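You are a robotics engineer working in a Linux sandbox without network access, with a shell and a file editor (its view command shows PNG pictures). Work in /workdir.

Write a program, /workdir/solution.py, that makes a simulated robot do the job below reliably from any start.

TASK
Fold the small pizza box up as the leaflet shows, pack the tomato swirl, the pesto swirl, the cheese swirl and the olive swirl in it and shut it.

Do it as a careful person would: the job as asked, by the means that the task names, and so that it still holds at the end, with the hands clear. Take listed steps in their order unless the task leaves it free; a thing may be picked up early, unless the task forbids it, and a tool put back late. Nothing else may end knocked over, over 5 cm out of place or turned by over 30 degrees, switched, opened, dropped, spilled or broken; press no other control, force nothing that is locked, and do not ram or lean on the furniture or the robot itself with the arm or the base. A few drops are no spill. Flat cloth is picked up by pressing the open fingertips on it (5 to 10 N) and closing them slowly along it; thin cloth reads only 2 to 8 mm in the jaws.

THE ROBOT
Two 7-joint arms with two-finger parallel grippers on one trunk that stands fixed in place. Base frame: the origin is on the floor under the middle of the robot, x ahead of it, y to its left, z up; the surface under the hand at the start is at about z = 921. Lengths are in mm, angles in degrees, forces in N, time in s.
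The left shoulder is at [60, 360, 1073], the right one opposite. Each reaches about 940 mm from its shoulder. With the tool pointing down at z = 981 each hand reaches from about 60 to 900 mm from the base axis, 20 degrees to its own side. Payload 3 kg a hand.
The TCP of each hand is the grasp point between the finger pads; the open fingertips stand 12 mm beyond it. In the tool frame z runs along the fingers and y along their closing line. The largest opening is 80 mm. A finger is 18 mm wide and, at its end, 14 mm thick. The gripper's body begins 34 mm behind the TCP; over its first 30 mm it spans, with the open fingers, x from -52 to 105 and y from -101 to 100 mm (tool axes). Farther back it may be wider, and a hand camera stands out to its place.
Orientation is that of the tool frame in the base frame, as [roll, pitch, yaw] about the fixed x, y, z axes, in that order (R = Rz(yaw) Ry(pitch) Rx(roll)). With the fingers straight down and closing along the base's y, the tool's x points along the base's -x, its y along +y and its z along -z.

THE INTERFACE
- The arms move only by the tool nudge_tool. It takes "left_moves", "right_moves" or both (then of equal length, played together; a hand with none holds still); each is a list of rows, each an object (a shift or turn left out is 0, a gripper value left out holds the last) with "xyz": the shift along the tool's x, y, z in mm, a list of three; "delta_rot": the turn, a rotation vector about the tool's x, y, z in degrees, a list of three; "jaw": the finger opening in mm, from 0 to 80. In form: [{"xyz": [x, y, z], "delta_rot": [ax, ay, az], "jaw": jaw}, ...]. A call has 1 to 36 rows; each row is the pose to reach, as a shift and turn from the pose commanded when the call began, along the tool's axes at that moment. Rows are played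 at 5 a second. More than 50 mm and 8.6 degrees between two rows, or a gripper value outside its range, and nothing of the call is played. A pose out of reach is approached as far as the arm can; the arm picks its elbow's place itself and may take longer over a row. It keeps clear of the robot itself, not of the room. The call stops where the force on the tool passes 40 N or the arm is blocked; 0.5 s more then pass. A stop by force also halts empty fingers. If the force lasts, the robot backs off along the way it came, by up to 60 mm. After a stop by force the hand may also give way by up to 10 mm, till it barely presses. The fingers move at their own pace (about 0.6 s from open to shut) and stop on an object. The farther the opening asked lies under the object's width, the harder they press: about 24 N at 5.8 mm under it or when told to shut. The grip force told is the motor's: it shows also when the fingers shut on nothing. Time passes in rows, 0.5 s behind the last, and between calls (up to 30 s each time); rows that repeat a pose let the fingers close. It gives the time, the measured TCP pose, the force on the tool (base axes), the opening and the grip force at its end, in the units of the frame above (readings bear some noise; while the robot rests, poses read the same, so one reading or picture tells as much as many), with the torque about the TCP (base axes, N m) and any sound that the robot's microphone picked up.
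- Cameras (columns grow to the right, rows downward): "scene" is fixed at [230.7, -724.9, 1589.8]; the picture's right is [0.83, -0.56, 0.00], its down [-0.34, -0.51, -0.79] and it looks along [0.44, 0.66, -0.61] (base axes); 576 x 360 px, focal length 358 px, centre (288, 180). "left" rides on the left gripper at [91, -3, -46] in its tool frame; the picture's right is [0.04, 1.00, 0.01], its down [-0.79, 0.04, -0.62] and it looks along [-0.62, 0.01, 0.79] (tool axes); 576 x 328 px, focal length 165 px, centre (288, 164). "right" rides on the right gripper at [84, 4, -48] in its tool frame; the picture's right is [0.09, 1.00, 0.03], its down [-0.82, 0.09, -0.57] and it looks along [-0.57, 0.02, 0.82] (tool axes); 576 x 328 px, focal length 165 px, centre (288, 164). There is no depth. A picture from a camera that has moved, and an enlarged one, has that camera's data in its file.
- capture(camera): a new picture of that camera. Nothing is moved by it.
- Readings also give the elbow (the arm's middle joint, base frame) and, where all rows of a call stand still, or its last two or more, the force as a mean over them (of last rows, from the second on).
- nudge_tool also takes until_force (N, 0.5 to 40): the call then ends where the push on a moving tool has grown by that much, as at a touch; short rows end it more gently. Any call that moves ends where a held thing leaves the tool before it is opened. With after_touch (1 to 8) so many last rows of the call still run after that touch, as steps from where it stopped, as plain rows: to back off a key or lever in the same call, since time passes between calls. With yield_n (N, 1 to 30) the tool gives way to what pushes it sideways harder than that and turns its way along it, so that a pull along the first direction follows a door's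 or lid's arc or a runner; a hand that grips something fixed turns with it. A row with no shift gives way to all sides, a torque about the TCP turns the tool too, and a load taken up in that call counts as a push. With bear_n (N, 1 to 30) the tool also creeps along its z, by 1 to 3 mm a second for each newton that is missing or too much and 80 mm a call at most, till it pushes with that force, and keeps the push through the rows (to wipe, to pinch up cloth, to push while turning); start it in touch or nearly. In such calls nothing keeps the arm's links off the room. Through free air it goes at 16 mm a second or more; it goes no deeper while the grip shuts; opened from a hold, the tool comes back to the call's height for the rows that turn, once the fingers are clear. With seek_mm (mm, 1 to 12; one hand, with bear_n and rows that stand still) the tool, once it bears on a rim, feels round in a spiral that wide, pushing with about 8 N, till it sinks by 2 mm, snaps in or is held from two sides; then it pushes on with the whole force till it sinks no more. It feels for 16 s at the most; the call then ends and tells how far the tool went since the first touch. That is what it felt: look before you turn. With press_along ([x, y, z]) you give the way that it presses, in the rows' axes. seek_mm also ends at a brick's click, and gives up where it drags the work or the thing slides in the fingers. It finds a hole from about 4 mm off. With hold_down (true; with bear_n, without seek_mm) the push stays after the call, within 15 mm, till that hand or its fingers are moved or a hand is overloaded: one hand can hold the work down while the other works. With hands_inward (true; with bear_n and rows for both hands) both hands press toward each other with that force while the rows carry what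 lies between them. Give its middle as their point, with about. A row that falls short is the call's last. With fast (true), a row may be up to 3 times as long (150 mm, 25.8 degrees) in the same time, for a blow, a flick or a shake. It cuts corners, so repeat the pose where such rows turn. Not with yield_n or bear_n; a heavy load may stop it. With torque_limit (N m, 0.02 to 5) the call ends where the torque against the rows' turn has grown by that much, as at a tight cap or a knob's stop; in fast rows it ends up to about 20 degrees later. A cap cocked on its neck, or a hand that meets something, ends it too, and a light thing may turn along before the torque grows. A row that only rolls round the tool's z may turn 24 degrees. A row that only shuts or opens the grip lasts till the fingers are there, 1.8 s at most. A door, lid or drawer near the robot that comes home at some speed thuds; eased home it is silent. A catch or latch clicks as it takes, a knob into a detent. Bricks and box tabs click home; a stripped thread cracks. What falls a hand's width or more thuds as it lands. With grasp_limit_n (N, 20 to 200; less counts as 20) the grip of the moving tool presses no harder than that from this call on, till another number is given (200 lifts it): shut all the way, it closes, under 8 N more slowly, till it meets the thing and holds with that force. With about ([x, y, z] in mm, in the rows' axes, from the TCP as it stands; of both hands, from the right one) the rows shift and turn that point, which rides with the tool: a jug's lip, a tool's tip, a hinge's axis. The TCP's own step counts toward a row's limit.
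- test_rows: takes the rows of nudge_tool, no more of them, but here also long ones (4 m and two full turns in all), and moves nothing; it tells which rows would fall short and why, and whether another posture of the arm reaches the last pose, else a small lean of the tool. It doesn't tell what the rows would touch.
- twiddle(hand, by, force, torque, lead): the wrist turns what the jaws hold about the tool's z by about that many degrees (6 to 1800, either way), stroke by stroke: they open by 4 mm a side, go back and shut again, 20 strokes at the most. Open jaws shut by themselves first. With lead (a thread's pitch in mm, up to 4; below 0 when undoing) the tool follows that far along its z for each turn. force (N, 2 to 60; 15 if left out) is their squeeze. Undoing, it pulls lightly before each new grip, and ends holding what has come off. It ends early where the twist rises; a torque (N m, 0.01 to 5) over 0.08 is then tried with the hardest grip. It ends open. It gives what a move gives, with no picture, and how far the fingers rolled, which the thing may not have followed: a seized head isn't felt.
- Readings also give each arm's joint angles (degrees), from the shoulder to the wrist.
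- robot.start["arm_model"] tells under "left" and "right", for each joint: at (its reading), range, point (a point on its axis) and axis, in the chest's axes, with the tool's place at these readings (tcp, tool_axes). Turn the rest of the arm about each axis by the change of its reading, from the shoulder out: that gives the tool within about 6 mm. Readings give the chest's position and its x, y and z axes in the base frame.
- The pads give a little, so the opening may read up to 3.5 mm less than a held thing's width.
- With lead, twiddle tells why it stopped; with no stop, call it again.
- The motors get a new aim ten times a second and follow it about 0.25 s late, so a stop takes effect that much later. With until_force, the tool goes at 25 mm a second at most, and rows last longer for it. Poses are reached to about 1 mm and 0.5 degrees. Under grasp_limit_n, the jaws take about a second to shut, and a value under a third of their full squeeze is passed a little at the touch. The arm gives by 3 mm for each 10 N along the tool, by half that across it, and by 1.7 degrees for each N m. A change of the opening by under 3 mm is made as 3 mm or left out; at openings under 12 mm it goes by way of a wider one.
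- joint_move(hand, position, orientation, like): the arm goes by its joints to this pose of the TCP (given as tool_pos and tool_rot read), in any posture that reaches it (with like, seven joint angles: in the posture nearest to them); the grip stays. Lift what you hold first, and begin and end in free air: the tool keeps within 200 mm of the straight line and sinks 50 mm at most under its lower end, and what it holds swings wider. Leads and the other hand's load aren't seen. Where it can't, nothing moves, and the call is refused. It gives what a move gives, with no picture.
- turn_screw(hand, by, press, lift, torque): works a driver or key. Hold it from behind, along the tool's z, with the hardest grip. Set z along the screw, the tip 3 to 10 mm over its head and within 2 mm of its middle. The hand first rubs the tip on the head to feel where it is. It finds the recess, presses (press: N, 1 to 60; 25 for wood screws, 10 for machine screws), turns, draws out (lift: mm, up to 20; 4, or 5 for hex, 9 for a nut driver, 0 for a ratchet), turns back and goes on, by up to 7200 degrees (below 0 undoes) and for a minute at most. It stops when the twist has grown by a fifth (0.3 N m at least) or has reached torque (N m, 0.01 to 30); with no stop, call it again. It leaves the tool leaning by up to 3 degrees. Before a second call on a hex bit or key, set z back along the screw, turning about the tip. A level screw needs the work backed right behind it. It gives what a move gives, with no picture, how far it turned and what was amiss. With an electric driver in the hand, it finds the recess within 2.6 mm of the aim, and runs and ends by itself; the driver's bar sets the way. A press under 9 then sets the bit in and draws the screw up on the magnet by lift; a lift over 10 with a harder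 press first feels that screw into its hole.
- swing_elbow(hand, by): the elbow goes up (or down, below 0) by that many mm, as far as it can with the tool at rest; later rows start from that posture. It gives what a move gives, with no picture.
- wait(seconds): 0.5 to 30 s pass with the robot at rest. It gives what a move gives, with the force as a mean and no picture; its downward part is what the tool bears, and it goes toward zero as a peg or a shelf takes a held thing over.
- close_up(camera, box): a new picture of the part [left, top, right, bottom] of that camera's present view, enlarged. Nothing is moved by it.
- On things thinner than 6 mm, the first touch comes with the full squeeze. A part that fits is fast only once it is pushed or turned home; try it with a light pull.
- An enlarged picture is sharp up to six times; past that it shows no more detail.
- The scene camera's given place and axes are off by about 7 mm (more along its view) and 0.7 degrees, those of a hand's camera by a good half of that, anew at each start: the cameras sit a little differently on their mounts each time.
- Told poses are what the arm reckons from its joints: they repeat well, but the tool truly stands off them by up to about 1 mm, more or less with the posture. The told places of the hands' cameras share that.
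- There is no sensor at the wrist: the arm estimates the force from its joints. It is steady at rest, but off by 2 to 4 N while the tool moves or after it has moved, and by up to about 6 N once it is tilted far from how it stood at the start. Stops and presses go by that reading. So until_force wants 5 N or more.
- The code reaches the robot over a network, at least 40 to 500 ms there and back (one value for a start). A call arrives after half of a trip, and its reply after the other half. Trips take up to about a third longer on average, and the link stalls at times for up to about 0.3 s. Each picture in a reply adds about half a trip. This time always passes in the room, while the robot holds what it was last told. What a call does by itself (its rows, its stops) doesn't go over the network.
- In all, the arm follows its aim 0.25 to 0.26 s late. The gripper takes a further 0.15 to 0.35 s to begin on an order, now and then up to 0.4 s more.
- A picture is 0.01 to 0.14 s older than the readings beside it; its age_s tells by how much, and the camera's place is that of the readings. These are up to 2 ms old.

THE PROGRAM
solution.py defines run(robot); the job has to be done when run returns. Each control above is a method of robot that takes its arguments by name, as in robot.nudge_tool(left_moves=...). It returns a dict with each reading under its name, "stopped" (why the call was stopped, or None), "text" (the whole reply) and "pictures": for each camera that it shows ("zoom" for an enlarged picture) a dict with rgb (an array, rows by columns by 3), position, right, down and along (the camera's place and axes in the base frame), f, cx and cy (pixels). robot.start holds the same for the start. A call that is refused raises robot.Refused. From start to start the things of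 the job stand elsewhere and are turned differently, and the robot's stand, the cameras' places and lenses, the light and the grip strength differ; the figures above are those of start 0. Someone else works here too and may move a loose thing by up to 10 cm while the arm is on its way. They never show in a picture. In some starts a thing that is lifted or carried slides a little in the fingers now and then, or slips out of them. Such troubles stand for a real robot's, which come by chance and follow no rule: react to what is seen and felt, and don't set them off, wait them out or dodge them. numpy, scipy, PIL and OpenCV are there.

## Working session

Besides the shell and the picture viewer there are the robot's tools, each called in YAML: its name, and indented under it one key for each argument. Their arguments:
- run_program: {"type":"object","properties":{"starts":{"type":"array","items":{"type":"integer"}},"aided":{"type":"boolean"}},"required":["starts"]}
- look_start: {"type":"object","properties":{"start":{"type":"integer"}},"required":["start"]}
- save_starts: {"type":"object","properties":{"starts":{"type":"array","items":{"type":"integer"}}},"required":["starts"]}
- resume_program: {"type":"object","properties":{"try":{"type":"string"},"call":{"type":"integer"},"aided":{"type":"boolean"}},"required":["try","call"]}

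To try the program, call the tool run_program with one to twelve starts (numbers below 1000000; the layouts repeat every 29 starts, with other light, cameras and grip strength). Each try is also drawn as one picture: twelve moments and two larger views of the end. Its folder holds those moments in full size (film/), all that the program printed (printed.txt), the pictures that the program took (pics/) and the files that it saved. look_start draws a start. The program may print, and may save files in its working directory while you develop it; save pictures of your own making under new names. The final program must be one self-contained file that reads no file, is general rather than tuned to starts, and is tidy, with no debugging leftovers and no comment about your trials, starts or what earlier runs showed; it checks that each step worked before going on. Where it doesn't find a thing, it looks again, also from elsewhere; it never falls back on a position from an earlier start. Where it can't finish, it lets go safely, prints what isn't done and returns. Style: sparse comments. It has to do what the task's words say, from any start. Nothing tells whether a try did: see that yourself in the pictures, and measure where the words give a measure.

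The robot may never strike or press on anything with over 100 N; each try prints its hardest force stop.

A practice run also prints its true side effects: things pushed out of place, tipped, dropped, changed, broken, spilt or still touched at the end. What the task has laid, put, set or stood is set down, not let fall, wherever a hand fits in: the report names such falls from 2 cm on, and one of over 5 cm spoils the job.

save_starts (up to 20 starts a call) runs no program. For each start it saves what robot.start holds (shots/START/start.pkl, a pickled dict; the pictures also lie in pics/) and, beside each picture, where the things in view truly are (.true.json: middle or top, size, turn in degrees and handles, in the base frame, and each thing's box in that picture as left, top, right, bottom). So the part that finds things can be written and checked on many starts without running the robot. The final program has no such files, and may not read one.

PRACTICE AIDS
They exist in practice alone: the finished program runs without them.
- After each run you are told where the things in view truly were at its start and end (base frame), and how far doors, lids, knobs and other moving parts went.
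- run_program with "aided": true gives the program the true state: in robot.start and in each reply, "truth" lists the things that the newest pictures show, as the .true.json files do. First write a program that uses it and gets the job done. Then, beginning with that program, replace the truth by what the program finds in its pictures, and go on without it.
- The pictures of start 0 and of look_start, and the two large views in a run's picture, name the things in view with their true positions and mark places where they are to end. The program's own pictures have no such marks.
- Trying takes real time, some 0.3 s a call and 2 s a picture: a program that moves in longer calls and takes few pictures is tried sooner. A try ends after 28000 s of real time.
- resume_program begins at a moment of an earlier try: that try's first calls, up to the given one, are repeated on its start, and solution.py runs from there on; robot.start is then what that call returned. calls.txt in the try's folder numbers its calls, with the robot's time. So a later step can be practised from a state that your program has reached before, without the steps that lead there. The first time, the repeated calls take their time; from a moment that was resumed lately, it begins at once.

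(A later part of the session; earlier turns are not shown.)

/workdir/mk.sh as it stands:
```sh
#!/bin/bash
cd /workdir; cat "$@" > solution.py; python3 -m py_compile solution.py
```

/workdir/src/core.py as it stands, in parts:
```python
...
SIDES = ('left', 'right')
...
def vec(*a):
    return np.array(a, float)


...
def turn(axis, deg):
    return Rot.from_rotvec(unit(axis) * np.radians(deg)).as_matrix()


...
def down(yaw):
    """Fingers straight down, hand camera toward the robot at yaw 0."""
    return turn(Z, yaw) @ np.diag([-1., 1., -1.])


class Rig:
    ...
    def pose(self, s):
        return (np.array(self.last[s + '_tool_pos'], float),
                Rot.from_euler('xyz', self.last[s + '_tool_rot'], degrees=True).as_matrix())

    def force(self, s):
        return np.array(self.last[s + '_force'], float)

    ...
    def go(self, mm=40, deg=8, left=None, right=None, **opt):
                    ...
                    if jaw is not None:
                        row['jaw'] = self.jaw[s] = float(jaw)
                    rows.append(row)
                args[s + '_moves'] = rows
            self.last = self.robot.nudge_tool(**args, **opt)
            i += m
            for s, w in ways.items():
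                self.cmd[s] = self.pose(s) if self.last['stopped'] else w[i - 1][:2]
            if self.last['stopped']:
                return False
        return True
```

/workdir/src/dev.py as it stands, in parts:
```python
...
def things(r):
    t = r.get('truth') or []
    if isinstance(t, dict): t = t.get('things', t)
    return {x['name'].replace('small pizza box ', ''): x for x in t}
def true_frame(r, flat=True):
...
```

run_program:
  starts: [7]
  aided: true

```text
start 7: the program ran to its end; ended at 50 s after 32 calls; force stops 0; side effects: bake box is still touched; picture: runs/006_start7/film.png
truly, at the start (base frame, mm): small pizza box middle [677.0, -73.0, 928.0], turned 73.0 degrees; tomato swirl middle [681.0, 392.0, 949.0], turned -135.0 degrees; small pizza box inside top [675.0, -72.0, 929.0], turned 73.0 degrees; pesto swirl middle [599.0, 409.0, 949.0], turned 52.0 degrees; cheese swirl middle [607.0, 316.0, 949.0], turned -156.0 degrees; olive swirl middle [675.0, 306.0, 949.0], turned 124.0 degrees; small pizza box back wall middle [565.0, -38.0, 928.0], turned to -0.0 degrees (shut 90.0, open 0.0); small pizza box left back ear middle [532.0, -145.0, 928.0], turned to 0.0 degrees (shut 90.0, open 0.0); small pizza box lid middle [458.0, -5.0, 928.0], turned to 0.0 degrees (shut 90.0, open 0.0); small pizza box left lid wing middle [424.0, -101.0, 928.0], turned to 0.0 degrees (shut 90.0, open 0.0); small pizza box left side middle [643.0, -180.0, 928.0], turned to 0.0 degrees (shut 90.0, open 0.0); small pizza box right back ear middle [598.0, 69.0, 928.0], turned to 0.0 degrees (shut 90.0, open 0.0); small serving board middle [654.0, 341.0, 932.0], turned 2.0 degrees; small pizza box right lid wing middle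 [485.0, 94.0, 928.0], turned to 0.0 degrees (shut 90.0, open 0.0); small pizza box right side middle [710.0, 35.0, 928.0], turned to 0.0 degrees (shut 90.0, open 0.0); small pizza box lid flap middle [355.0, 27.0, 928.0], turned to 0.0 degrees (shut 90.0, open 0.0)
truly, at the end (base frame, mm): small pizza box middle [678.0, -74.0, 928.0], turned 73.0 degrees; tomato swirl middle [681.0, 392.0, 949.0], turned -135.0 degrees; small pizza box inside top [677.0, -73.0, 929.0], turned 73.0 degrees; pesto swirl middle [599.0, 409.0, 949.0], turned 52.0 degrees; cheese swirl middle [607.0, 316.0, 949.0], turned -156.0 degrees; olive swirl middle [675.0, 306.0, 949.0], turned 124.0 degrees; small pizza box left side middle [645.0, -181.0, 928.0], turned to 1.0 degrees (shut 90.0, open 0.0); small pizza box right side middle [712.0, 33.0, 928.0], turned to 1.0 degrees (shut 90.0, open 0.0); small pizza box left back ear middle [533.0, -146.0, 928.0], turned to 0.0 degrees (shut 90.0, open 0.0); small pizza box left front ear middle [757.0, -216.0, 928.0], turned to 0.0 degrees (shut 90.0, open 0.0); small pizza box back wall middle [566.0, -39.0, 928.0], turned to 0.1 degrees (shut 90.0, open 0.0); small pizza box front wall middle [790.0, -109.0, 928.0], turned to 0.1 degrees (shut 90.0, open 0.0); small pizza box right back ear middle [600.0, 68.0, 928.0], turned to -0.0 degrees (shut 90.0, open 0.0); small pizza box right front ear middle [824.0, -2.0, 928.0], turned to -0.0 degrees (shut 90.0, open 0.0); small pizza box wall top middle [818.0, -117.0, 928.0], turned to -0.0 degrees (shut 90.0, open 0.0); small pizza box inner wall middle [845.0, -126.0, 928.0], turned to -0.0 degrees (shut 90.0, open 0.0)
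truly, parts that move: small pizza box back wall turns from 90 (shut) to 0 (open) degrees: -0 at the start, -0 to 1.2 on the way, 0.1 at the end; small pizza box left back ear turns from 90 (shut) to 0 (open) degrees: 0 at the start, 0 to 0 on the way, 0 at the end; small pizza box lid turns from 90 (shut) to 0 (open) degrees: 0 at the start, 0 to 0 on the way, 0 at the end; small pizza box left lid wing turns from 90 (shut) to 0 (open) degrees: 0 at the start, 0 to 0 on the way, 0 at the end; small pizza box left side turns from 90 (shut) to 0 (open) degrees: 0 at the start, 0 to 3.5 on the way, 1 at the end; small pizza box right back ear turns from 90 (shut) to 0 (open) degrees: 0 at the start, 0 to 0 on the way, -0 at the end; small pizza box right lid wing turns from 90 (shut) to 0 (open) degrees: 0 at the start, 0 to 0 on the way, 0 at the end; small pizza box right side turns from 90 (shut) to 0 (open) degrees: 0 at the start, 0 to 3 on the way, 1 at the end
[676.6 -72.7 926. ] [ 0.   0.  72.7]
above  | l [164.9   0.1  20.4] F [ 0.7 -1.2  0.6] | r [-70.1   0.1   8. ] F [1.3 0.2 1.5]
hold R  | l [164.8   0.6  20.8] F [ 0.5 -1.1  0.8] | r [-69.9  -0.1   6.5] F [-1.1  5.1 16.2]
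xside0 touch stopped in row 9  | l [158.3   1.3   0.7] F [ 0.8 -0.7  0. ] | r [-69.8  -0.2   6.5] F [-0.5  4.3 14.5]
edge stopped in row 13 | l [146.5  -0.2   1.2] F [ 0.3 -0.2 -0.5] | r [-70.2  -0.6   6.5] F [-1.3  4.  14.1]
push  | l [146.3   0.2   0.8] F [ 1.9 -1.3  0.5] | r [-70.2  -0.6   6.5] F [-1.7  4.  14.2]
a5  | l [146.2   0.    3.3] F [ 2.5 -0.4  0.2] | r [-70.2  -0.7   6.5] F [-1.5  4.  14.2]
a10  | l [143.4   0.3   8.1] F [-0.5 -0.4  0.4] | r [-70.3  -0.8   6.9] F [-1.3  4.  14.2]
a20  | l [140.2   0.4  16.4] F [0.1 0.3 0. ] | r [-70.2  -0.8   6.9] F [-1.4  3.8 14.1]
(1.2, [677.0, -73.0, 928.0])
released (1.2, [677.0, -73.0, 928.0])
pad3 touch stopped in row 7  | l [109.2   0.7   3.3] F [-0.3  0.7  0.5] | r [-70.2  -0.9   6.9] F [-0.9  3.4 15.8]
edge stopped in row 12 | l [97.4 -0.   3.4] F [ 1.9 -0.8  0.3] | r [-70.1  -1.    6.9] F [-1.   3.  15.8]
push  | l [97.4 -0.5  3.3] F [3.4 0.  1. ] | r [-70.1  -1.    6.9] F [-1.   3.2 15.5]
a5  | l [97.1 -0.4  6.1] F [ 3.5 -0.9 -1.3] | r [-70.2  -1.    7. ] F [-1.5  3.2 15.9]
a10  | l [96.9 -0.2 10.5] F [ 4.2 -1.2 -1.4] | r [-70.2  -1.    7.1] F [-1.3  3.4 14.1]
a20  | l [96.1 -0.6 18.8] F [ 8.9 -0.8 -2.1] | r [-70.7  -1.3   7.4] F [-2.2  3.4 14.5]
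(3.0, [678.0, -74.0, 933.0])
released (1.0, [678.0, -74.0, 928.0])
xside30 touch stopped in row 7  | l [156.9   0.7   5. ] F [ 0.3 -1.   0.4] | r [-70.4  -1.2   6.7] F [-0.7  2.7 15.7]
edge  | l [137.8  -0.9   5.4] F [ 0.  -1.  -0.6] | r [-70.3  -1.3   6.7] F [-0.1  2.5 15.8]
push  | l [137.4  -0.4   5.1] F [ 1.1 -1.   1. ] | r [-70.3  -1.3   6.7] F [-0.6  2.5 15.8]
a5  | l [136.4  -0.5   9.1] F [ 0.6 -0.5  0. ] | r [-70.3  -1.3   6.7] F [-0.5  2.4 15.6]
a10  | l [135.2  -0.3  13.2] F [ 0.9 -1.6 -0.6] | r [-70.2  -1.4   6.7] F [-0.6  2.3 15.9]
a20  | l [132.3  -0.7  21.9] F [ 1.1 -0.8  0.6] | r [-70.2  -1.4   6.7] F [-0.6  2.1 15.8]
(1.0, [678.0, -74.0, 928.0])
released (1.0, [678.0, -74.0, 928.0])
```

```bash
cd /workdir; cat > src/e2.py <<'E'

def run(robot):
    g=Rig(robot); g.scene=robot.start['pictures']['scene']
    o,B=true_frame(robot.start)
    W=lambda x,y,z:o+B@vec(x,y,z)
    def st(tag):
        print(tag,(g.last['stopped'] or '')[:37],*[f"| {s[0]} {B.T@(g.pose(s)[0]+12*g.pose(s)[1][:,2]-o)} F {B.T@g.force(s)}" for s in SIDES])
    def P(x,y,z,R): return (W(x,y,z)-12*R[:,2],R)
    J=40
    def C(x,z,th):
        R=B@turn(Y,th)@down(90)
        sg=np.sign(R[:,1]@B[:,0])
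        return (W(x,0,z)-12*R[:,2]-sg*J/2*R[:,1],R)
    RR=B@turn(Y,-30)@down(0)   # camera toward -x
    g.go(left=[C(150,150,5)+(J,),C(150,12,5)],right=[P(-25,0,150,RR)+(0,),P(-25,0,11,RR)]); st('above')
    g.go(right=[P(-25,0,11,RR)]*8,bear_n=20,hold_down=True,press_along=(RR.T@-Z).tolist()); st('hold R')
    def ang():
        T=things(robot.capture(camera='left')); return T['right side']['now'],T['small pizza box']['centre']
    def corner():
        p,R=g.cmd['left']; sg=np.sign(R[:,1]@B[:,0]); return B.T@(p+12*R[:,2]+sg*J/2*R[:,1]-o)
    g.go(left=[C(150,-5,5)],mm=2,until_force=6); st(' touch'); z0=corner()[2]
    g.go(left=[C(130,z0,5)],mm=1.5,until_force=6); st('edge'); x0=corner()[0]; print(x0,z0)
    arc=lambda a,r,th=5:C(x0-51+r*np.cos(np.radians(a)),z0+r*np.sin(np.radians(a)),th)
    g.go(left=[arc(0,50)]*2); st('push')
    for a in (5,10,20,30):
        g.go(left=[arc(a,50-a/15)]*2,mm=3); st(f'a{a}')
    print(ang())
    g.go(left=[arc(38,47,10),arc(45,46,15)]+[arc(45,46,15)]*3,mm=3); st('a45'); print(ang())
    g.go(left=[C(x0,z0+33,15)]); st('rel');print('released',ang())
    for a in (70,90,110,130):
        g.go(left=[arc(b,45,20) for b in range(a-25,a+1,5)]+[arc(a,45,20)]*3,mm=6); st(f'a{a}'); print(ang())
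        g.go(left=[arc(a-35,47,20)]*3); st('rel');print('released',ang())
    robot.wait(seconds=10); print('later',ang())
E
./mk.sh src/core.py src/dev.py src/e2.py
```

```text
(no output)
```

run_program:
  starts: [7]
  aided: true

```text
start 7: the program ran to its end; ended at 53 s after 33 calls; force stops 0; side effects: bake box is still touched; picture: runs/007_start7/film.png
truly, at the start (base frame, mm): small pizza box middle [677.0, -73.0, 928.0], turned 73.0 degrees; tomato swirl middle [681.0, 392.0, 949.0], turned -135.0 degrees; small pizza box inside top [675.0, -72.0, 929.0], turned 73.0 degrees; pesto swirl middle [599.0, 409.0, 949.0], turned 52.0 degrees; cheese swirl middle [607.0, 316.0, 949.0], turned -156.0 degrees; olive swirl middle [675.0, 306.0, 949.0], turned 124.0 degrees; small pizza box back wall middle [565.0, -38.0, 928.0], turned to -0.0 degrees (shut 90.0, open 0.0); small pizza box left back ear middle [532.0, -145.0, 928.0], turned to 0.0 degrees (shut 90.0, open 0.0); small pizza box lid middle [458.0, -5.0, 928.0], turned to 0.0 degrees (shut 90.0, open 0.0); small pizza box left lid wing middle [424.0, -101.0, 928.0], turned to 0.0 degrees (shut 90.0, open 0.0); small pizza box left side middle [643.0, -180.0, 928.0], turned to 0.0 degrees (shut 90.0, open 0.0); small pizza box right back ear middle [598.0, 69.0, 928.0], turned to 0.0 degrees (shut 90.0, open 0.0); small serving board middle [654.0, 341.0, 932.0], turned 2.0 degrees; small pizza box right lid wing middle [485.0, 94.0, 928.0], turned to 0.0 degrees (shut 90.0, open 0.0); small pizza box right side middle [710.0, 35.0, 928.0], turned to 0.0 degrees (shut 90.0, open 0.0); small pizza box lid flap middle [355.0, 27.0, 928.0], turned to 0.0 degrees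 (shut 90.0, open 0.0)
truly, at the end (base frame, mm): small pizza box middle [678.0, -73.0, 928.0], turned 73.0 degrees; tomato swirl middle [681.0, 392.0, 949.0], turned -135.0 degrees; small pizza box inside top [676.0, -72.0, 929.0], turned 73.0 degrees; pesto swirl middle [599.0, 409.0, 949.0], turned 52.0 degrees; cheese swirl middle [607.0, 316.0, 949.0], turned -156.0 degrees; olive swirl middle [675.0, 306.0, 949.0], turned 124.0 degrees; small pizza box left side middle [644.0, -180.0, 928.0], turned to 0.0 degrees (shut 90.0, open 0.0); small pizza box back wall middle [566.0, -38.0, 928.0], turned to 0.0 degrees (shut 90.0, open 0.0); small pizza box front wall middle [790.0, -107.0, 928.0], turned to -0.0 degrees (shut 90.0, open 0.0); small pizza box left back ear middle [533.0, -145.0, 928.0], turned to 0.0 degrees (shut 90.0, open 0.0); small pizza box right side middle [711.0, 35.0, 928.0], turned to 0.0 degrees (shut 90.0, open 0.0); small pizza box wall top middle [817.0, -116.0, 928.0], turned to -0.0 degrees (shut 90.0, open 0.0); small pizza box inner wall middle [844.0, -124.0, 928.0], turned to -0.0 degrees (shut 90.0, open 0.0); small pizza box right back ear middle [599.0, 69.0, 928.0], turned to 0.0 degrees (shut 90.0, open 0.0); small pizza box right front ear middle [823.0, 0.0, 928.0], turned to -0.0 degrees (shut 90.0, open 0.0); small pizza box lid middle [459.0, -5.0, 928.0], turned to -0.0 degrees (shut 90.0, open 0.0)
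truly, parts that move: small pizza box back wall turns from 90 (shut) to 0 (open) degrees: -0 at the start, -0 to -0 on the way, 0 at the end; small pizza box left back ear turns from 90 (shut) to 0 (open) degrees: 0 at the start, 0 to 0 on the way, 0 at the end; small pizza box lid turns from 90 (shut) to 0 (open) degrees: 0 at the start, 0 to 0 on the way, -0 at the end; small pizza box left lid wing turns from 90 (shut) to 0 (open) degrees: 0 at the start, 0 to 0 on the way, 0 at the end; small pizza box left side turns from 90 (shut) to 0 (open) degrees: 0 at the start, 0 to 0 on the way, 0 at the end; small pizza box right back ear turns from 90 (shut) to 0 (open) degrees: 0 at the start, 0 to 0 on the way, 0 at the end; small pizza box right lid wing turns from 90 (shut) to 0 (open) degrees: 0 at the start, 0 to 0 on the way, 0 at the end; small pizza box right side turns from 90 (shut) to 0 (open) degrees: 0 at the start, 0 to 0 on the way, 0 at the end
above  | l [172.1  67.2 180.7] F [ 0.6 -0.7 -0.1] | r [-24.8   0.   10.5] F [0.3 1.4 1.5]
hold R  | l [171.8  67.8 181. ] F [ 0.6 -0.7  0.1] | r [-24.8  -0.1   8.1] F [-1.3  6.3 19.9]
 touch  | l [171.8  67.7 163.6] F [ 1.4 -0.2  0.3] | r [-24.8  -0.2   8.1] F [-1.2  6.1 19.8]
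edge  | l [154.9  77.6 163.9] F [ 0.1 -2.2  0.5] | r [-24.8  -0.2   8.1] F [-1.   6.  19.9]
129.99999999999997 -4.999999999999999
push  | l [154.1  78.6 164.2] F [-0.2 -1.7  1.2] | r [-24.7  -0.3   8.1] F [-1.1  5.8 19.8]
a5  | l [153.4  78.2 167.4] F [ 0.5 -0.9  0.1] | r [-24.7  -0.3   8.1] F [-0.9  5.9 19.8]
a10  | l [152.8  77.7 166.6] F [ 0.  -0.8 -0.2] | r [-24.7  -0.3   8.1] F [-0.6  5.7 19.4]
a20  | l [149.4  79.8 171.1] F [ 0.5  0.3 -0.2] | r [-24.7  -0.3   8.1] F [-0.6  5.8 19.7]
a30  | l [145.9  81.7 175.1] F [-0.4 -1.3  0.9] | r [-24.7  -0.5   8.1] F [-1.1  6.3 20.4]
(0.0, [677.0, -73.0, 928.0])
a45  | l [144.6  83.1 175.7] F [ 1.2  0.5 -0.1] | r [-24.7  -0.5   8.1] F [-0.8  5.4 19.9]
(0.0, [677.0, -73.0, 928.0])
rel  | l [159.9  73.5 179.5] F [ 0.4 -0.3 -1. ] | r [-24.7  -0.4   8.1] F [-0.7  5.6 19.4]
released (0.0, [677.0, -73.0, 928.0])
a70  | l [153.4  77.4 178.2] F [-0.1 -0.8 -1.2] | r [-24.7  -0.5   8.1] F [-0.4  5.5 20.1]
(0.0, [677.0, -73.0, 928.0])
rel  | l [175.   64.3 168.3] F [ 0.8 -0.4  0.1] | r [-24.7  -0.5   8.1] F [-0.4  4.9 19.7]
released (0.0, [677.0, -73.0, 928.0])
a90  | l [139.4  86.5 176.8] F [ 0.9 -1.2 -0.1] | r [-24.7  -0.5   8.1] F [-0.6  5.3 19.5]
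(0.0, [677.0, -73.0, 928.0])
rel  | l [162.8  71.7 175.4] F [ 0.1 -0.8  0.1] | r [-24.7  -0.5   8.1] F [-0.1  5.3 19.4]
released (0.0, [677.0, -73.0, 928.0])
a110  | l [127.6  94.3 171.3] F [-0.  -0.6  0.2] | r [-24.6  -0.6   8.1] F [-0.8  5.4 19.9]
(0.0, [677.0, -73.0, 928.0])
rel  | l [148.8  80.  179.1] F [0.5 0.1 0. ] | r [-24.6  -0.6   8.1] F [-0.   4.7 19.6]
released (0.0, [677.0, -73.0, 928.0])
a130  | l [115.9 100.5 158.6] F [ 0.2 -0.   0.3] | r [-24.4  -0.7   8.1] F [-0.6  4.5 19.5]
(0.0, [677.0, -73.0, 928.0])
rel  | l [133.8  89.9 176. ] F [ 0.1 -0.6 -0.1] | r [-24.4  -0.7   8.1] F [ 0.2  4.6 19.6]
released (0.0, [677.0, -73.0, 928.0])
later (0.0, [678.0, -73.0, 928.0])
```

```bash
cd /workdir; python3 - <<'E'
s=open('src/core.py').read()
s=s.replace("""            if self.last['stopped']:
                return False
""","""            if self.last['stopped']:
                return False
            for s in ways:
                if np.linalg.norm(self.pose(s)[0] - self.cmd[s][0]) > 12 and 'bear_n' not in opt:
                    raise RuntimeError('short ' + self.last['text'])
""")
open('src/core.py','w').write(s)
E
sed -i 's/down(90)/down(-90)/' src/e2.py; ./mk.sh src/core.py src/dev.py src/e2.py
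```

```text
(no output)
```

run_program:
  starts: [7]
  aided: true

```text
start 7: the program ran to its end; ended at 50 s after 32 calls; force stops 0; side effects: bake box is still touched; picture: runs/008_start7/film.png
truly, at the start (base frame, mm): small pizza box middle [677.0, -73.0, 928.0], turned 73.0 degrees; tomato swirl middle [681.0, 392.0, 949.0], turned -135.0 degrees; small pizza box inside top [675.0, -72.0, 929.0], turned 73.0 degrees; pesto swirl middle [599.0, 409.0, 949.0], turned 52.0 degrees; cheese swirl middle [607.0, 316.0, 949.0], turned -156.0 degrees; olive swirl middle [675.0, 306.0, 949.0], turned 124.0 degrees; small pizza box back wall middle [565.0, -38.0, 928.0], turned to -0.0 degrees (shut 90.0, open 0.0); small pizza box left back ear middle [532.0, -145.0, 928.0], turned to 0.0 degrees (shut 90.0, open 0.0); small pizza box lid middle [458.0, -5.0, 928.0], turned to 0.0 degrees (shut 90.0, open 0.0); small pizza box left lid wing middle [424.0, -101.0, 928.0], turned to 0.0 degrees (shut 90.0, open 0.0); small pizza box left side middle [643.0, -180.0, 928.0], turned to 0.0 degrees (shut 90.0, open 0.0); small pizza box right back ear middle [598.0, 69.0, 928.0], turned to 0.0 degrees (shut 90.0, open 0.0); small serving board middle [654.0, 341.0, 932.0], turned 2.0 degrees; small pizza box right lid wing middle [485.0, 94.0, 928.0], turned to 0.0 degrees (shut 90.0, open 0.0); small pizza box right side middle [710.0, 35.0, 928.0], turned to 0.0 degrees (shut 90.0, open 0.0); small pizza box lid flap middle [355.0, 27.0, 928.0], turned to 0.0 degrees (shut 90.0, open 0.0)
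truly, at the end (base frame, mm): small pizza box middle [678.0, -73.0, 928.0], turned 73.0 degrees; tomato swirl middle [681.0, 392.0, 949.0], turned -135.0 degrees; small pizza box inside top [676.0, -72.0, 929.0], turned 73.0 degrees; pesto swirl middle [599.0, 409.0, 949.0], turned 52.0 degrees; cheese swirl middle [607.0, 316.0, 949.0], turned -156.0 degrees; olive swirl middle [675.0, 306.0, 949.0], turned 124.0 degrees; small pizza box right side middle [711.0, 35.0, 928.0], turned to 0.0 degrees (shut 90.0, open 0.0); small pizza box left side middle [644.0, -180.0, 928.0], turned to 0.0 degrees (shut 90.0, open 0.0); small pizza box front wall middle [790.0, -107.0, 928.0], turned to -0.0 degrees (shut 90.0, open 0.0); small pizza box back wall middle [566.0, -38.0, 928.0], turned to 0.0 degrees (shut 90.0, open 0.0); small pizza box right back ear middle [599.0, 69.0, 928.0], turned to 0.0 degrees (shut 90.0, open 0.0); small pizza box right front ear middle [823.0, 0.0, 928.0], turned to -0.0 degrees (shut 90.0, open 0.0); small pizza box left back ear middle [533.0, -145.0, 928.0], turned to 0.0 degrees (shut 90.0, open 0.0); small pizza box left front ear middle [757.0, -214.0, 928.0], turned to -0.0 degrees (shut 90.0, open 0.0); small pizza box wall top middle [817.0, -116.0, 928.0], turned to -0.0 degrees (shut 90.0, open 0.0); small pizza box inner wall middle [844.0, -124.0, 928.0], turned to -0.0 degrees (shut 90.0, open 0.0)
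truly, parts that move: small pizza box back wall turns from 90 (shut) to 0 (open) degrees: -0 at the start, -0 to -0 on the way, 0 at the end; small pizza box left back ear turns from 90 (shut) to 0 (open) degrees: 0 at the start, 0 to 0 on the way, 0 at the end; small pizza box lid turns from 90 (shut) to 0 (open) degrees: 0 at the start, 0 to 0 on the way, 0 at the end; small pizza box left lid wing turns from 90 (shut) to 0 (open) degrees: 0 at the start, 0 to 0 on the way, 0 at the end; small pizza box left side turns from 90 (shut) to 0 (open) degrees: 0 at the start, 0 to 0 on the way, 0 at the end; small pizza box right back ear turns from 90 (shut) to 0 (open) degrees: 0 at the start, 0 to 0 on the way, 0 at the end; small pizza box right lid wing turns from 90 (shut) to 0 (open) degrees: 0 at the start, 0 to 0 on the way, 0 at the end; small pizza box right side turns from 90 (shut) to 0 (open) degrees: 0 at the start, 0 to 0 on the way, 0 at the end
above  | l [130.    0.4  14.8] F [-0.1 -0.6 -0.3] | r [-24.9  -0.1  10.8] F [1.  0.7 0.7]
hold R  | l [129.9   0.9  14.8] F [-0.1 -0.4 -1. ] | r [-24.6  -0.3   7.9] F [-0.9  4.5 19.8]
 touch stopped in row 9 (left hand): the for | l [129.7   1.2   3.8] F [ 0.3 -0.9 -0.6] | r [-24.6  -0.4   7.9] F [-0.8  4.7 19.8]
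edge stopped in row 5 (left hand): the for | l [125.9   0.5   4. ] F [-0.  -0.2  0.2] | r [-24.6  -0.4   7.9] F [-0.6  4.3 19.5]
145.80769588149806 2.036756575297886
push  | l [124.6  -0.1   3.5] F [1.1 1.3 1.5] | r [-24.5  -0.5   7.9] F [-0.7  4.1 19.7]
a5  | l [123.9  -0.1   7.3] F [-0.  -0.2 -0.5] | r [-24.4  -0.5   7.9] F [-0.5  4.3 19.5]
a10  | l [123.6   0.1  11.4] F [-0.6 -0.1  0. ] | r [-24.4  -0.5   7.9] F [-0.5  4.4 19.5]
a20  | l [119.8   0.2  19.8] F [ 0.5 -0.5  0.3] | r [-24.4  -0.5   7.9] F [-0.5  4.2 19.8]
a30  | l [116.5  -0.2  27.5] F [ 1.  -0.9 -0.7] | r [-24.4  -0.5   7.9] F [-0.4  4.3 19.8]
(0.0, [677.0, -73.0, 928.0])
a45  | l [108.4  -0.5  39.5] F [-0.1 -1.1 -0.6] | r [-24.4  -0.5   7.9] F [-0.4  3.9 19.7]
(0.0, [677.0, -73.0, 928.0])
rel  | l [125.8  -0.6  39.5] F [ 0.5 -0.2  0.5] | r [-24.4  -0.5   7.9] F [ 0.1  3.7 19.4]
released (0.0, [677.0, -73.0, 928.0])
a70  | l [90.9 -0.5 51. ] F [ 1.  -0.7  0. ] | r [-24.4  -0.6   7.9] F [-0.2  3.7 19.6]
(0.0, [677.0, -73.0, 928.0])
rel  | l [114.3  -0.1  35.3] F [-0.2 -0.1  0.2] | r [-24.4  -0.6   7.9] F [-0.7  3.9 19.9]
released (0.0, [677.0, -73.0, 928.0])
a90  | l [75.4 -0.5 53.6] F [ 0.4 -1.2  1.3] | r [-24.3  -0.7   7.9] F [-0.4  3.5 19.3]
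(0.0, [677.0, -73.0, 928.0])
rel  | l [102.8  -0.6  47.1] F [ 0.6 -0.2 -0.6] | r [-24.3  -0.7   7.9] F [ 0.3  3.3 19.6]
released (0.0, [677.0, -73.0, 928.0])
a110  | l [60.5 -0.4 50.6] F [ 0.8 -0.4  0.2] | r [-24.3  -0.7   7.9] F [ 0.2  3.5 19.7]
(0.0, [677.0, -72.0, 928.0])
rel  | l [88.4 -0.4 54.1] F [-0.1 -1.3  0.7] | r [-24.3  -0.7   7.9] F [-0.6  3.6 19.7]
released (0.0, [677.0, -72.0, 928.0])
a130  | l [46.7 -0.4 43. ] F [ 0.9 -1.   0.2] | r [-24.5  -0.7   8. ] F [ 0.2  3.5 19.3]
(0.0, [677.0, -72.0, 928.0])
rel  | l [71.2 -0.1 55.3] F [ 1.  -0.7  0.8] | r [-24.5  -0.7   8. ] F [ 0.5  3.2 19.5]
released (0.0, [677.0, -72.0, 928.0])
later (0.0, [678.0, -73.0, 928.0])
```

```bash
cd /workdir; python3 - <<'E'
s=open('src/e2.py').read()
s=s.replace("g.go(left=[C(130,z0,5)],mm=1.5,until_force=6); st('edge'); x0=corner()[0]; print(x0,z0)","x0=137.5; z0+=0.4; g.go(left=[C(145,z0,5)],mm=5)")
s=s.replace("arc(0,50)]*2","arc(0,49)]*2").replace("50-a/15","49-a/15").replace("    robot.wait(seconds=10); print('later',ang())","    robot.wait(seconds=5); print('later',ang())")
s=s.replace("    print(ang())\n    g.go(left=[arc(38","    print(ang())\n    if ang()[0]<10: return\n    g.go(left=[arc(38")
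s=s.replace("arc(38,47,10),arc(45,46,15)]+[arc(45,46,15)]","arc(38,46,10),arc(45,45,15)]+[arc(45,45,15)]")
open('src/e2.py','w').write(s)
E
./mk.sh src/core.py src/dev.py src/e2.py
```

```text
(no output)
```

run_program:
  starts: [7]
  aided: true

```text
start 7: the program ran to its end; ended at 17 s after 11 calls; force stops 0; side effects: bake box is still touched; picture: runs/009_start7/film.png
truly, at the start (base frame, mm): small pizza box middle [677.0, -73.0, 928.0], turned 73.0 degrees; tomato swirl middle [681.0, 392.0, 949.0], turned -135.0 degrees; small pizza box inside top [675.0, -72.0, 929.0], turned 73.0 degrees; pesto swirl middle [599.0, 409.0, 949.0], turned 52.0 degrees; cheese swirl middle [607.0, 316.0, 949.0], turned -156.0 degrees; olive swirl middle [675.0, 306.0, 949.0], turned 124.0 degrees; small pizza box back wall middle [565.0, -38.0, 928.0], turned to -0.0 degrees (shut 90.0, open 0.0); small pizza box left back ear middle [532.0, -145.0, 928.0], turned to 0.0 degrees (shut 90.0, open 0.0); small pizza box lid middle [458.0, -5.0, 928.0], turned to 0.0 degrees (shut 90.0, open 0.0); small pizza box left lid wing middle [424.0, -101.0, 928.0], turned to 0.0 degrees (shut 90.0, open 0.0); small pizza box left side middle [643.0, -180.0, 928.0], turned to 0.0 degrees (shut 90.0, open 0.0); small pizza box right back ear middle [598.0, 69.0, 928.0], turned to 0.0 degrees (shut 90.0, open 0.0); small serving board middle [654.0, 341.0, 932.0], turned 2.0 degrees; small pizza box right lid wing middle [485.0, 94.0, 928.0], turned to 0.0 degrees (shut 90.0, open 0.0); small pizza box right side middle [710.0, 35.0, 928.0], turned to 0.0 degrees (shut 90.0, open 0.0); small pizza box lid flap middle [355.0, 27.0, 928.0], turned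 to 0.0 degrees (shut 90.0, open 0.0)
truly, at the end (base frame, mm): small pizza box middle [677.0, -73.0, 928.0], turned 73.0 degrees; tomato swirl middle [681.0, 392.0, 949.0], turned -135.0 degrees; small pizza box inside top [675.0, -72.0, 929.0], turned 73.0 degrees; pesto swirl middle [599.0, 409.0, 949.0], turned 52.0 degrees; cheese swirl middle [607.0, 316.0, 949.0], turned -156.0 degrees; olive swirl middle [675.0, 306.0, 949.0], turned 124.0 degrees; small pizza box right side middle [710.0, 35.0, 929.0], turned to 1.3 degrees (shut 90.0, open 0.0); small pizza box left side middle [644.0, -180.0, 928.0], turned to 0.0 degrees (shut 90.0, open 0.0); small pizza box right front ear middle [822.0, 0.0, 929.0], turned to 0.0 degrees (shut 90.0, open 0.0); small pizza box front wall middle [789.0, -107.0, 928.0], turned to 0.0 degrees (shut 90.0, open 0.0); small pizza box back wall middle [565.0, -38.0, 928.0], turned to 0.0 degrees (shut 90.0, open 0.0); small pizza box right back ear middle [599.0, 69.0, 929.0], turned to 0.0 degrees (shut 90.0, open 0.0); small pizza box left back ear middle [532.0, -145.0, 928.0], turned to 0.0 degrees (shut 90.0, open 0.0); small pizza box left front ear middle [756.0, -214.0, 928.0], turned to 0.0 degrees (shut 90.0, open 0.0); small pizza box wall top middle [817.0, -116.0, 928.0], turned to -0.0 degrees (shut 90.0, open 0.0); small pizza box inner wall middle [844.0, -124.0, 928.0], turned to -0.0 degrees (shut 90.0, open 0.0)
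truly, parts that move: small pizza box back wall turns from 90 (shut) to 0 (open) degrees: -0 at the start, -0 to -0 on the way, 0 at the end; small pizza box left back ear turns from 90 (shut) to 0 (open) degrees: 0 at the start, 0 to 0 on the way, 0 at the end; small pizza box lid turns from 90 (shut) to 0 (open) degrees: 0 at the start, 0 to 0 on the way, 0 at the end; small pizza box left lid wing turns from 90 (shut) to 0 (open) degrees: 0 at the start, 0 to 0 on the way, 0 at the end; small pizza box left side turns from 90 (shut) to 0 (open) degrees: 0 at the start, 0 to 0 on the way, 0 at the end; small pizza box right back ear turns from 90 (shut) to 0 (open) degrees: 0 at the start, 0 to 0 on the way, 0 at the end; small pizza box right lid wing turns from 90 (shut) to 0 (open) degrees: 0 at the start, 0 to 0 on the way, 0 at the end; small pizza box right side turns from 90 (shut) to 0 (open) degrees: 0 at the start, 0 to 1.3 on the way, 1.3 at the end
above  | l [130.    0.4  14.8] F [-0.1 -0.6 -0.3] | r [-24.9  -0.1  10.8] F [1.  0.7 0.7]
hold R  | l [129.9   0.9  14.8] F [-0.1 -0.4 -1. ] | r [-24.6  -0.3   7.9] F [-0.9  4.5 19.8]
 touch stopped in row 9 (left hand): the for | l [129.7   1.2   3.8] F [ 0.3 -0.9 -0.6] | r [-24.6  -0.4   7.9] F [-0.8  4.7 19.8]
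push  | l [117.7  -1.5   3.2] F [ 3.4 -0.1  0.4] | r [-24.6  -0.4   7.9] F [-0.2  4.6 19.7]
a5  | l [115.3  -1.    7.5] F [-0.3 -1.4 -0.2] | r [-24.5  -0.5   7.9] F [-0.4  4.3 19.6]
a10  | l [114.4  -1.2  11.3] F [-0.8 -0.7 -0.7] | r [-24.5  -0.5   7.9] F [-0.6  4.1 19.7]
a20  | l [112.   -1.5  19.2] F [ 0.3 -2.2 -0.3] | r [-24.5  -0.5   7.9] F [-0.4  4.2 19.8]
a30  | l [107.7  -1.3  26.6] F [ 0.6 -1.5 -0.1] | r [-24.5  -0.6   7.9] F [-0.4  4.2 19.7]
(1.3, [677.0, -73.0, 928.0])
```

```bash
cd /workdir; cat > src/e2.py <<'E'

def run(robot):
    g=Rig(robot); g.scene=robot.start['pictures']['scene']
    o,B=true_frame(robot.start)
    W=lambda x,y,z:o+B@vec(x,y,z)
    J=80
    def corner(pose):
        p,R=pose; sg=np.sign(R[:,1]@B[:,0]); return B.T@(p+12*R[:,2]+sg*J/2*R[:,1]-o)
    def st(tag):
        print(tag,(g.last['stopped'] or '')[:17],corner(g.pose('left')),'cmd',corner(g.cmd['left']),'F',B.T@g.force('left'),'open',g.last['left_opening'])
    def P(x,y,z,R): return (W(x,y,z)-12*R[:,2],R)
    def C(x,z,th):
        R=B@turn(Y,th)@down(-90)
        sg=np.sign(R[:,1]@B[:,0])
        return (W(x,0,z)-12*R[:,2]-sg*J/2*R[:,1],R)
    RR=B@turn(Y,-30)@down(0)   # camera toward -x
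    g.go(left=[C(150,150,3)+(J,),C(150,12,3)],right=[P(-35,0,150,RR)+(0,),P(-35,0,11,RR)])
    g.go(right=[P(-35,0,11,RR)]*8,bear_n=25,hold_down=True,press_along=(RR.T@-Z).tolist())
    def ang():
        T=things(robot.capture(camera='left')); return T['right side']['now'],T['small pizza box']['centre']
    g.go(left=[C(150,-5,3)],mm=2,until_force=6); st(' touch'); z0=corner(g.cmd['left'])[2]
    x0=137.5
    arc=lambda a,r,th=3:C(x0-51+r*np.cos(np.radians(a)),z0+r*np.sin(np.radians(a)),th)
    for pre in (4,7):
        g.go(left=[C(148,25,3),C(148,z0+5,3),C(145,z0,3)],mm=20)
        g.go(left=[arc(0,51-pre)]*2,mm=4); st('push')
        for a in (3,6,10,15,20,30):
            g.go(left=[arc(a,51-pre)]*2,mm=3); st(f'a{a}')
        a=ang(); print(a)
        if a[0]>10: break
    else: return
    g.go(left=[arc(38,46,10),arc(45,45,15)]+[arc(45,45,15)]*3,mm=3); st('a45'); print(ang())
    g.go(left=[C(x0,z0+33,15)]); st('rel');print('released',ang())
    for a in (70,90,110,130):
        g.go(left=[arc(b,45,25) for b in range(a-25,a+1,5)]+[arc(a,45,25)]*3,mm=6); st(f'a{a}'); print(ang())
        g.go(left=[arc(a-35,47,25)]*3); st('rel');print('released',ang())
    robot.wait(seconds=5); print('later',ang())
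E
./mk.sh src/core.py src/dev.py src/e2.py
```

```text
(no output)
```

run_program:
  starts: [7]
  aided: true

```text
start 7: the program ran to its end; ended at 58 s after 43 calls; force stops 0; side effects: bake box is still touched; picture: runs/010_start7/film.png
truly, at the start (base frame, mm): small pizza box middle [677.0, -73.0, 928.0], turned 73.0 degrees; tomato swirl middle [681.0, 392.0, 949.0], turned -135.0 degrees; small pizza box inside top [675.0, -72.0, 929.0], turned 73.0 degrees; pesto swirl middle [599.0, 409.0, 949.0], turned 52.0 degrees; cheese swirl middle [607.0, 316.0, 949.0], turned -156.0 degrees; olive swirl middle [675.0, 306.0, 949.0], turned 124.0 degrees; small pizza box back wall middle [565.0, -38.0, 928.0], turned to -0.0 degrees (shut 90.0, open 0.0); small pizza box left back ear middle [532.0, -145.0, 928.0], turned to 0.0 degrees (shut 90.0, open 0.0); small pizza box lid middle [458.0, -5.0, 928.0], turned to 0.0 degrees (shut 90.0, open 0.0); small pizza box left lid wing middle [424.0, -101.0, 928.0], turned to 0.0 degrees (shut 90.0, open 0.0); small pizza box left side middle [643.0, -180.0, 928.0], turned to 0.0 degrees (shut 90.0, open 0.0); small pizza box right back ear middle [598.0, 69.0, 928.0], turned to 0.0 degrees (shut 90.0, open 0.0); small serving board middle [654.0, 341.0, 932.0], turned 2.0 degrees; small pizza box right lid wing middle [485.0, 94.0, 928.0], turned to 0.0 degrees (shut 90.0, open 0.0); small pizza box right side middle [710.0, 35.0, 928.0], turned to 0.0 degrees (shut 90.0, open 0.0); small pizza box lid flap middle [355.0, 27.0, 928.0], turned to 0.0 degrees (shut 90.0, open 0.0)
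truly, at the end (base frame, mm): small pizza box middle [678.0, -73.0, 928.0], turned 73.0 degrees; tomato swirl middle [681.0, 392.0, 949.0], turned -135.0 degrees; small pizza box inside top [676.0, -73.0, 929.0], turned 73.0 degrees; pesto swirl middle [599.0, 409.0, 949.0], turned 52.0 degrees; cheese swirl middle [607.0, 316.0, 949.0], turned -156.0 degrees; olive swirl middle [675.0, 306.0, 949.0], turned 124.0 degrees; small pizza box left side middle [645.0, -181.0, 928.0], turned to 0.0 degrees (shut 90.0, open 0.0); small pizza box right side middle [712.0, 33.0, 931.0], turned to 6.2 degrees (shut 90.0, open 0.0); small pizza box back wall middle [566.0, -38.0, 928.0], turned to 0.0 degrees (shut 90.0, open 0.0); small pizza box front wall middle [790.0, -108.0, 928.0], turned to 0.0 degrees (shut 90.0, open 0.0); small pizza box left back ear middle [533.0, -145.0, 928.0], turned to 0.0 degrees (shut 90.0, open 0.0); small pizza box left front ear middle [757.0, -215.0, 928.0], turned to -0.0 degrees (shut 90.0, open 0.0); small pizza box right back ear middle [600.0, 68.0, 931.0], turned to 0.0 degrees (shut 90.0, open 0.0); small pizza box right front ear middle [824.0, -2.0, 931.0], turned to 0.0 degrees (shut 90.0, open 0.0); small pizza box wall top middle [818.0, -117.0, 928.0], turned to -0.0 degrees (shut 90.0, open 0.0); small pizza box inner wall middle [845.0, -126.0, 928.0], turned to -0.0 degrees (shut 90.0, open 0.0)
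truly, parts that move: small pizza box back wall turns from 90 (shut) to 0 (open) degrees: -0 at the start, -0 to -0 on the way, 0 at the end; small pizza box left back ear turns from 90 (shut) to 0 (open) degrees: 0 at the start, 0 to 0 on the way, 0 at the end; small pizza box lid turns from 90 (shut) to 0 (open) degrees: 0 at the start, 0 to 0 on the way, 0 at the end; small pizza box left lid wing turns from 90 (shut) to 0 (open) degrees: 0 at the start, 0 to 0 on the way, 0 at the end; small pizza box left side turns from 90 (shut) to 0 (open) degrees: 0 at the start, 0 to 0 on the way, 0 at the end; small pizza box right back ear turns from 90 (shut) to 0 (open) degrees: 0 at the start, 0 to 0 on the way, 0 at the end; small pizza box right lid wing turns from 90 (shut) to 0 (open) degrees: 0 at the start, 0 to 0 on the way, 0 at the end; small pizza box right side turns from 90 (shut) to 0 (open) degrees: 0 at the start, 0 to 24 on the way, 6.2 at the end
 touch stopped in row 9  [149.6   0.7   1.2] cmd [149.6   0.7   1.2] F [ 1.  -0.7  0.7] open 80.0
push  [137.9   0.1   1.4] cmd [133.5  -0.    1.2] F [7.9 0.1 1.3] open 80.0
a3  [137.7  -0.    2.8] cmd [133.4  -0.    3.6] F [ 6.  -1.3 -0.7] open 80.0
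a6  [137.7  -0.2   5.4] cmd [133.2   0.    6.1] F [ 6.8 -1.7 -0.3] open 80.0
a10  [137.2  -0.5   7.9] cmd [132.8   0.    9.3] F [ 7.6 -0.9 -1.3] open 80.0
a15  [132.3  -0.3  13.4] cmd [131.9   0.   13.3] F [ 0.6 -1.2  0.4] open 80.0
a20  [131.4  -0.6  16.6] cmd [130.7   0.   17.2] F [ 0.1 -0.1 -0.1] open 80.0
a30  [127.6  -0.3  24.8] cmd [127.2  -0.   24.7] F [ 0.   0.3 -0.8] open 80.0
(-0.0, [677.0, -73.0, 928.0])
push  [137.5  -0.4   1.5] cmd [130.5   0.    1.2] F [12.1  1.6  2.6] open 80.0
a3  [137.5  -0.4   1.8] cmd [130.4  -0.    3.5] F [12.  -1.1  0. ] open 80.0
a6  [137.   -0.8   4.5] cmd [130.3  -0.    5.8] F [11.2 -1.4  0.1] open 80.0
a10  [136.9  -0.5   6.5] cmd [129.8   0.    8.8] F [11.5 -2.1 -1.2] open 80.0
a15  [136.   -0.6  10. ] cmd [129.   -0.   12.6] F [11.8 -0.6 -0.7] open 80.0
a20  [135.4  -0.8  13.3] cmd [127.8  -0.   16.2] F [13.  -0.9 -1.6] open 80.0
a30  [132.5  -0.9  22.3] cmd [124.6  -0.   23.2] F [13.2 -0.8  0.3] open 80.0
(24.0, [678.0, -74.0, 928.0])
a45  [119.6  -0.3  32.6] cmd [118.3   0.   33. ] F [ 2.2 -0.9  0.2] open 80.0
(6.2, [678.0, -74.0, 928.0])
rel  [138.   -0.1  33.3] cmd [137.5   0.   34.2] F [-0.  -1.6  0.8] open 80.0
released (6.2, [678.0, -74.0, 928.0])
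a70  [102.8  -0.5  42.4] cmd [101.9   0.   43.5] F [0.6 0.1 1.3] open 80.0
(6.2, [678.0, -74.0, 928.0])
rel  [126.1  -0.3  27.4] cmd [125.   -0.   28.1] F [ 1.3 -0.7  0.7] open 80.0
released (6.2, [678.0, -74.0, 928.0])
a90  [87.5 -0.6 45.6] cmd [86.5 -0.  46.2] F [ 0.2 -1.   1.6] open 80.0
(6.2, [678.0, -74.0, 928.0])
rel  [114.4  -0.2  39.3] cmd [113.5   0.   39.7] F [ 0.6 -1.1  0.1] open 80.0
released (6.2, [678.0, -74.0, 928.0])
a110  [71.6 -0.3 43. ] cmd [71.1  0.  43.5] F [ 1.4 -1.5  0.5] open 80.0
(6.2, [678.0, -74.0, 928.0])
rel  [99.7 -0.5 46.6] cmd [98.7 -0.  46.6] F [ 0.4 -1.4  0.3] open 80.0
released (6.2, [678.0, -74.0, 928.0])
a130  [61.8 -0.9 36.6] cmd [57.6 -0.  35.6] F [ 6.9 -1.   2.8] open 79.0
(6.2, [678.0, -74.0, 928.0])
rel  [83.2 -0.3 47.3] cmd [82.4 -0.  48. ] F [ 0.5 -1.3  0.2] open 80.0
released (6.2, [678.0, -73.0, 928.0])
later (6.2, [678.0, -73.0, 928.0])
```

```bash
cd /workdir; python3 - <<'E'
s=open('src/e2.py').read()
i=s.index("    for pre in (4,7):")
s=s[:i]+'''    g.go(left=[C(145,z0,3)],mm=20)
    g.go(left=[arc(0,44)]*2,mm=4); st('push')
    g.go(left=[arc(a,44) for a in range(4,45,4)]); st('a44'); print(ang())
    g.go(left=[arc(44,56),C(150,z0+15,3)],mm=6); print('released',ang())
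    g.go(left=[C(150,z0+1,3),C(140,z0+1,3)],mm=20)
    g.go(left=[C(133,z0+1,3)]+[arc(a,45) for a in range(5,46,5)],mm=4); st('a45'); print(ang())
    prev=45
    for a in (60,90,110,130,150):
        g.go(left=[arc(b,42,15) for b in range(prev,a+1,5)]+[arc(a,42,15)]*2,mm=6); st(f'a{a}'); print(ang())
        g.go(left=[arc(b,42,15) for b in range(a,a-46,-15)]+[arc(a-45,42,15)]*2); st('rel');print('released',ang()); prev=a-45
    robot.wait(seconds=8); print('later',ang())
'''
open('src/e2.py','w').write(s)
E
./mk.sh src/core.py src/dev.py src/e2.py
```

```text
(no output)
```

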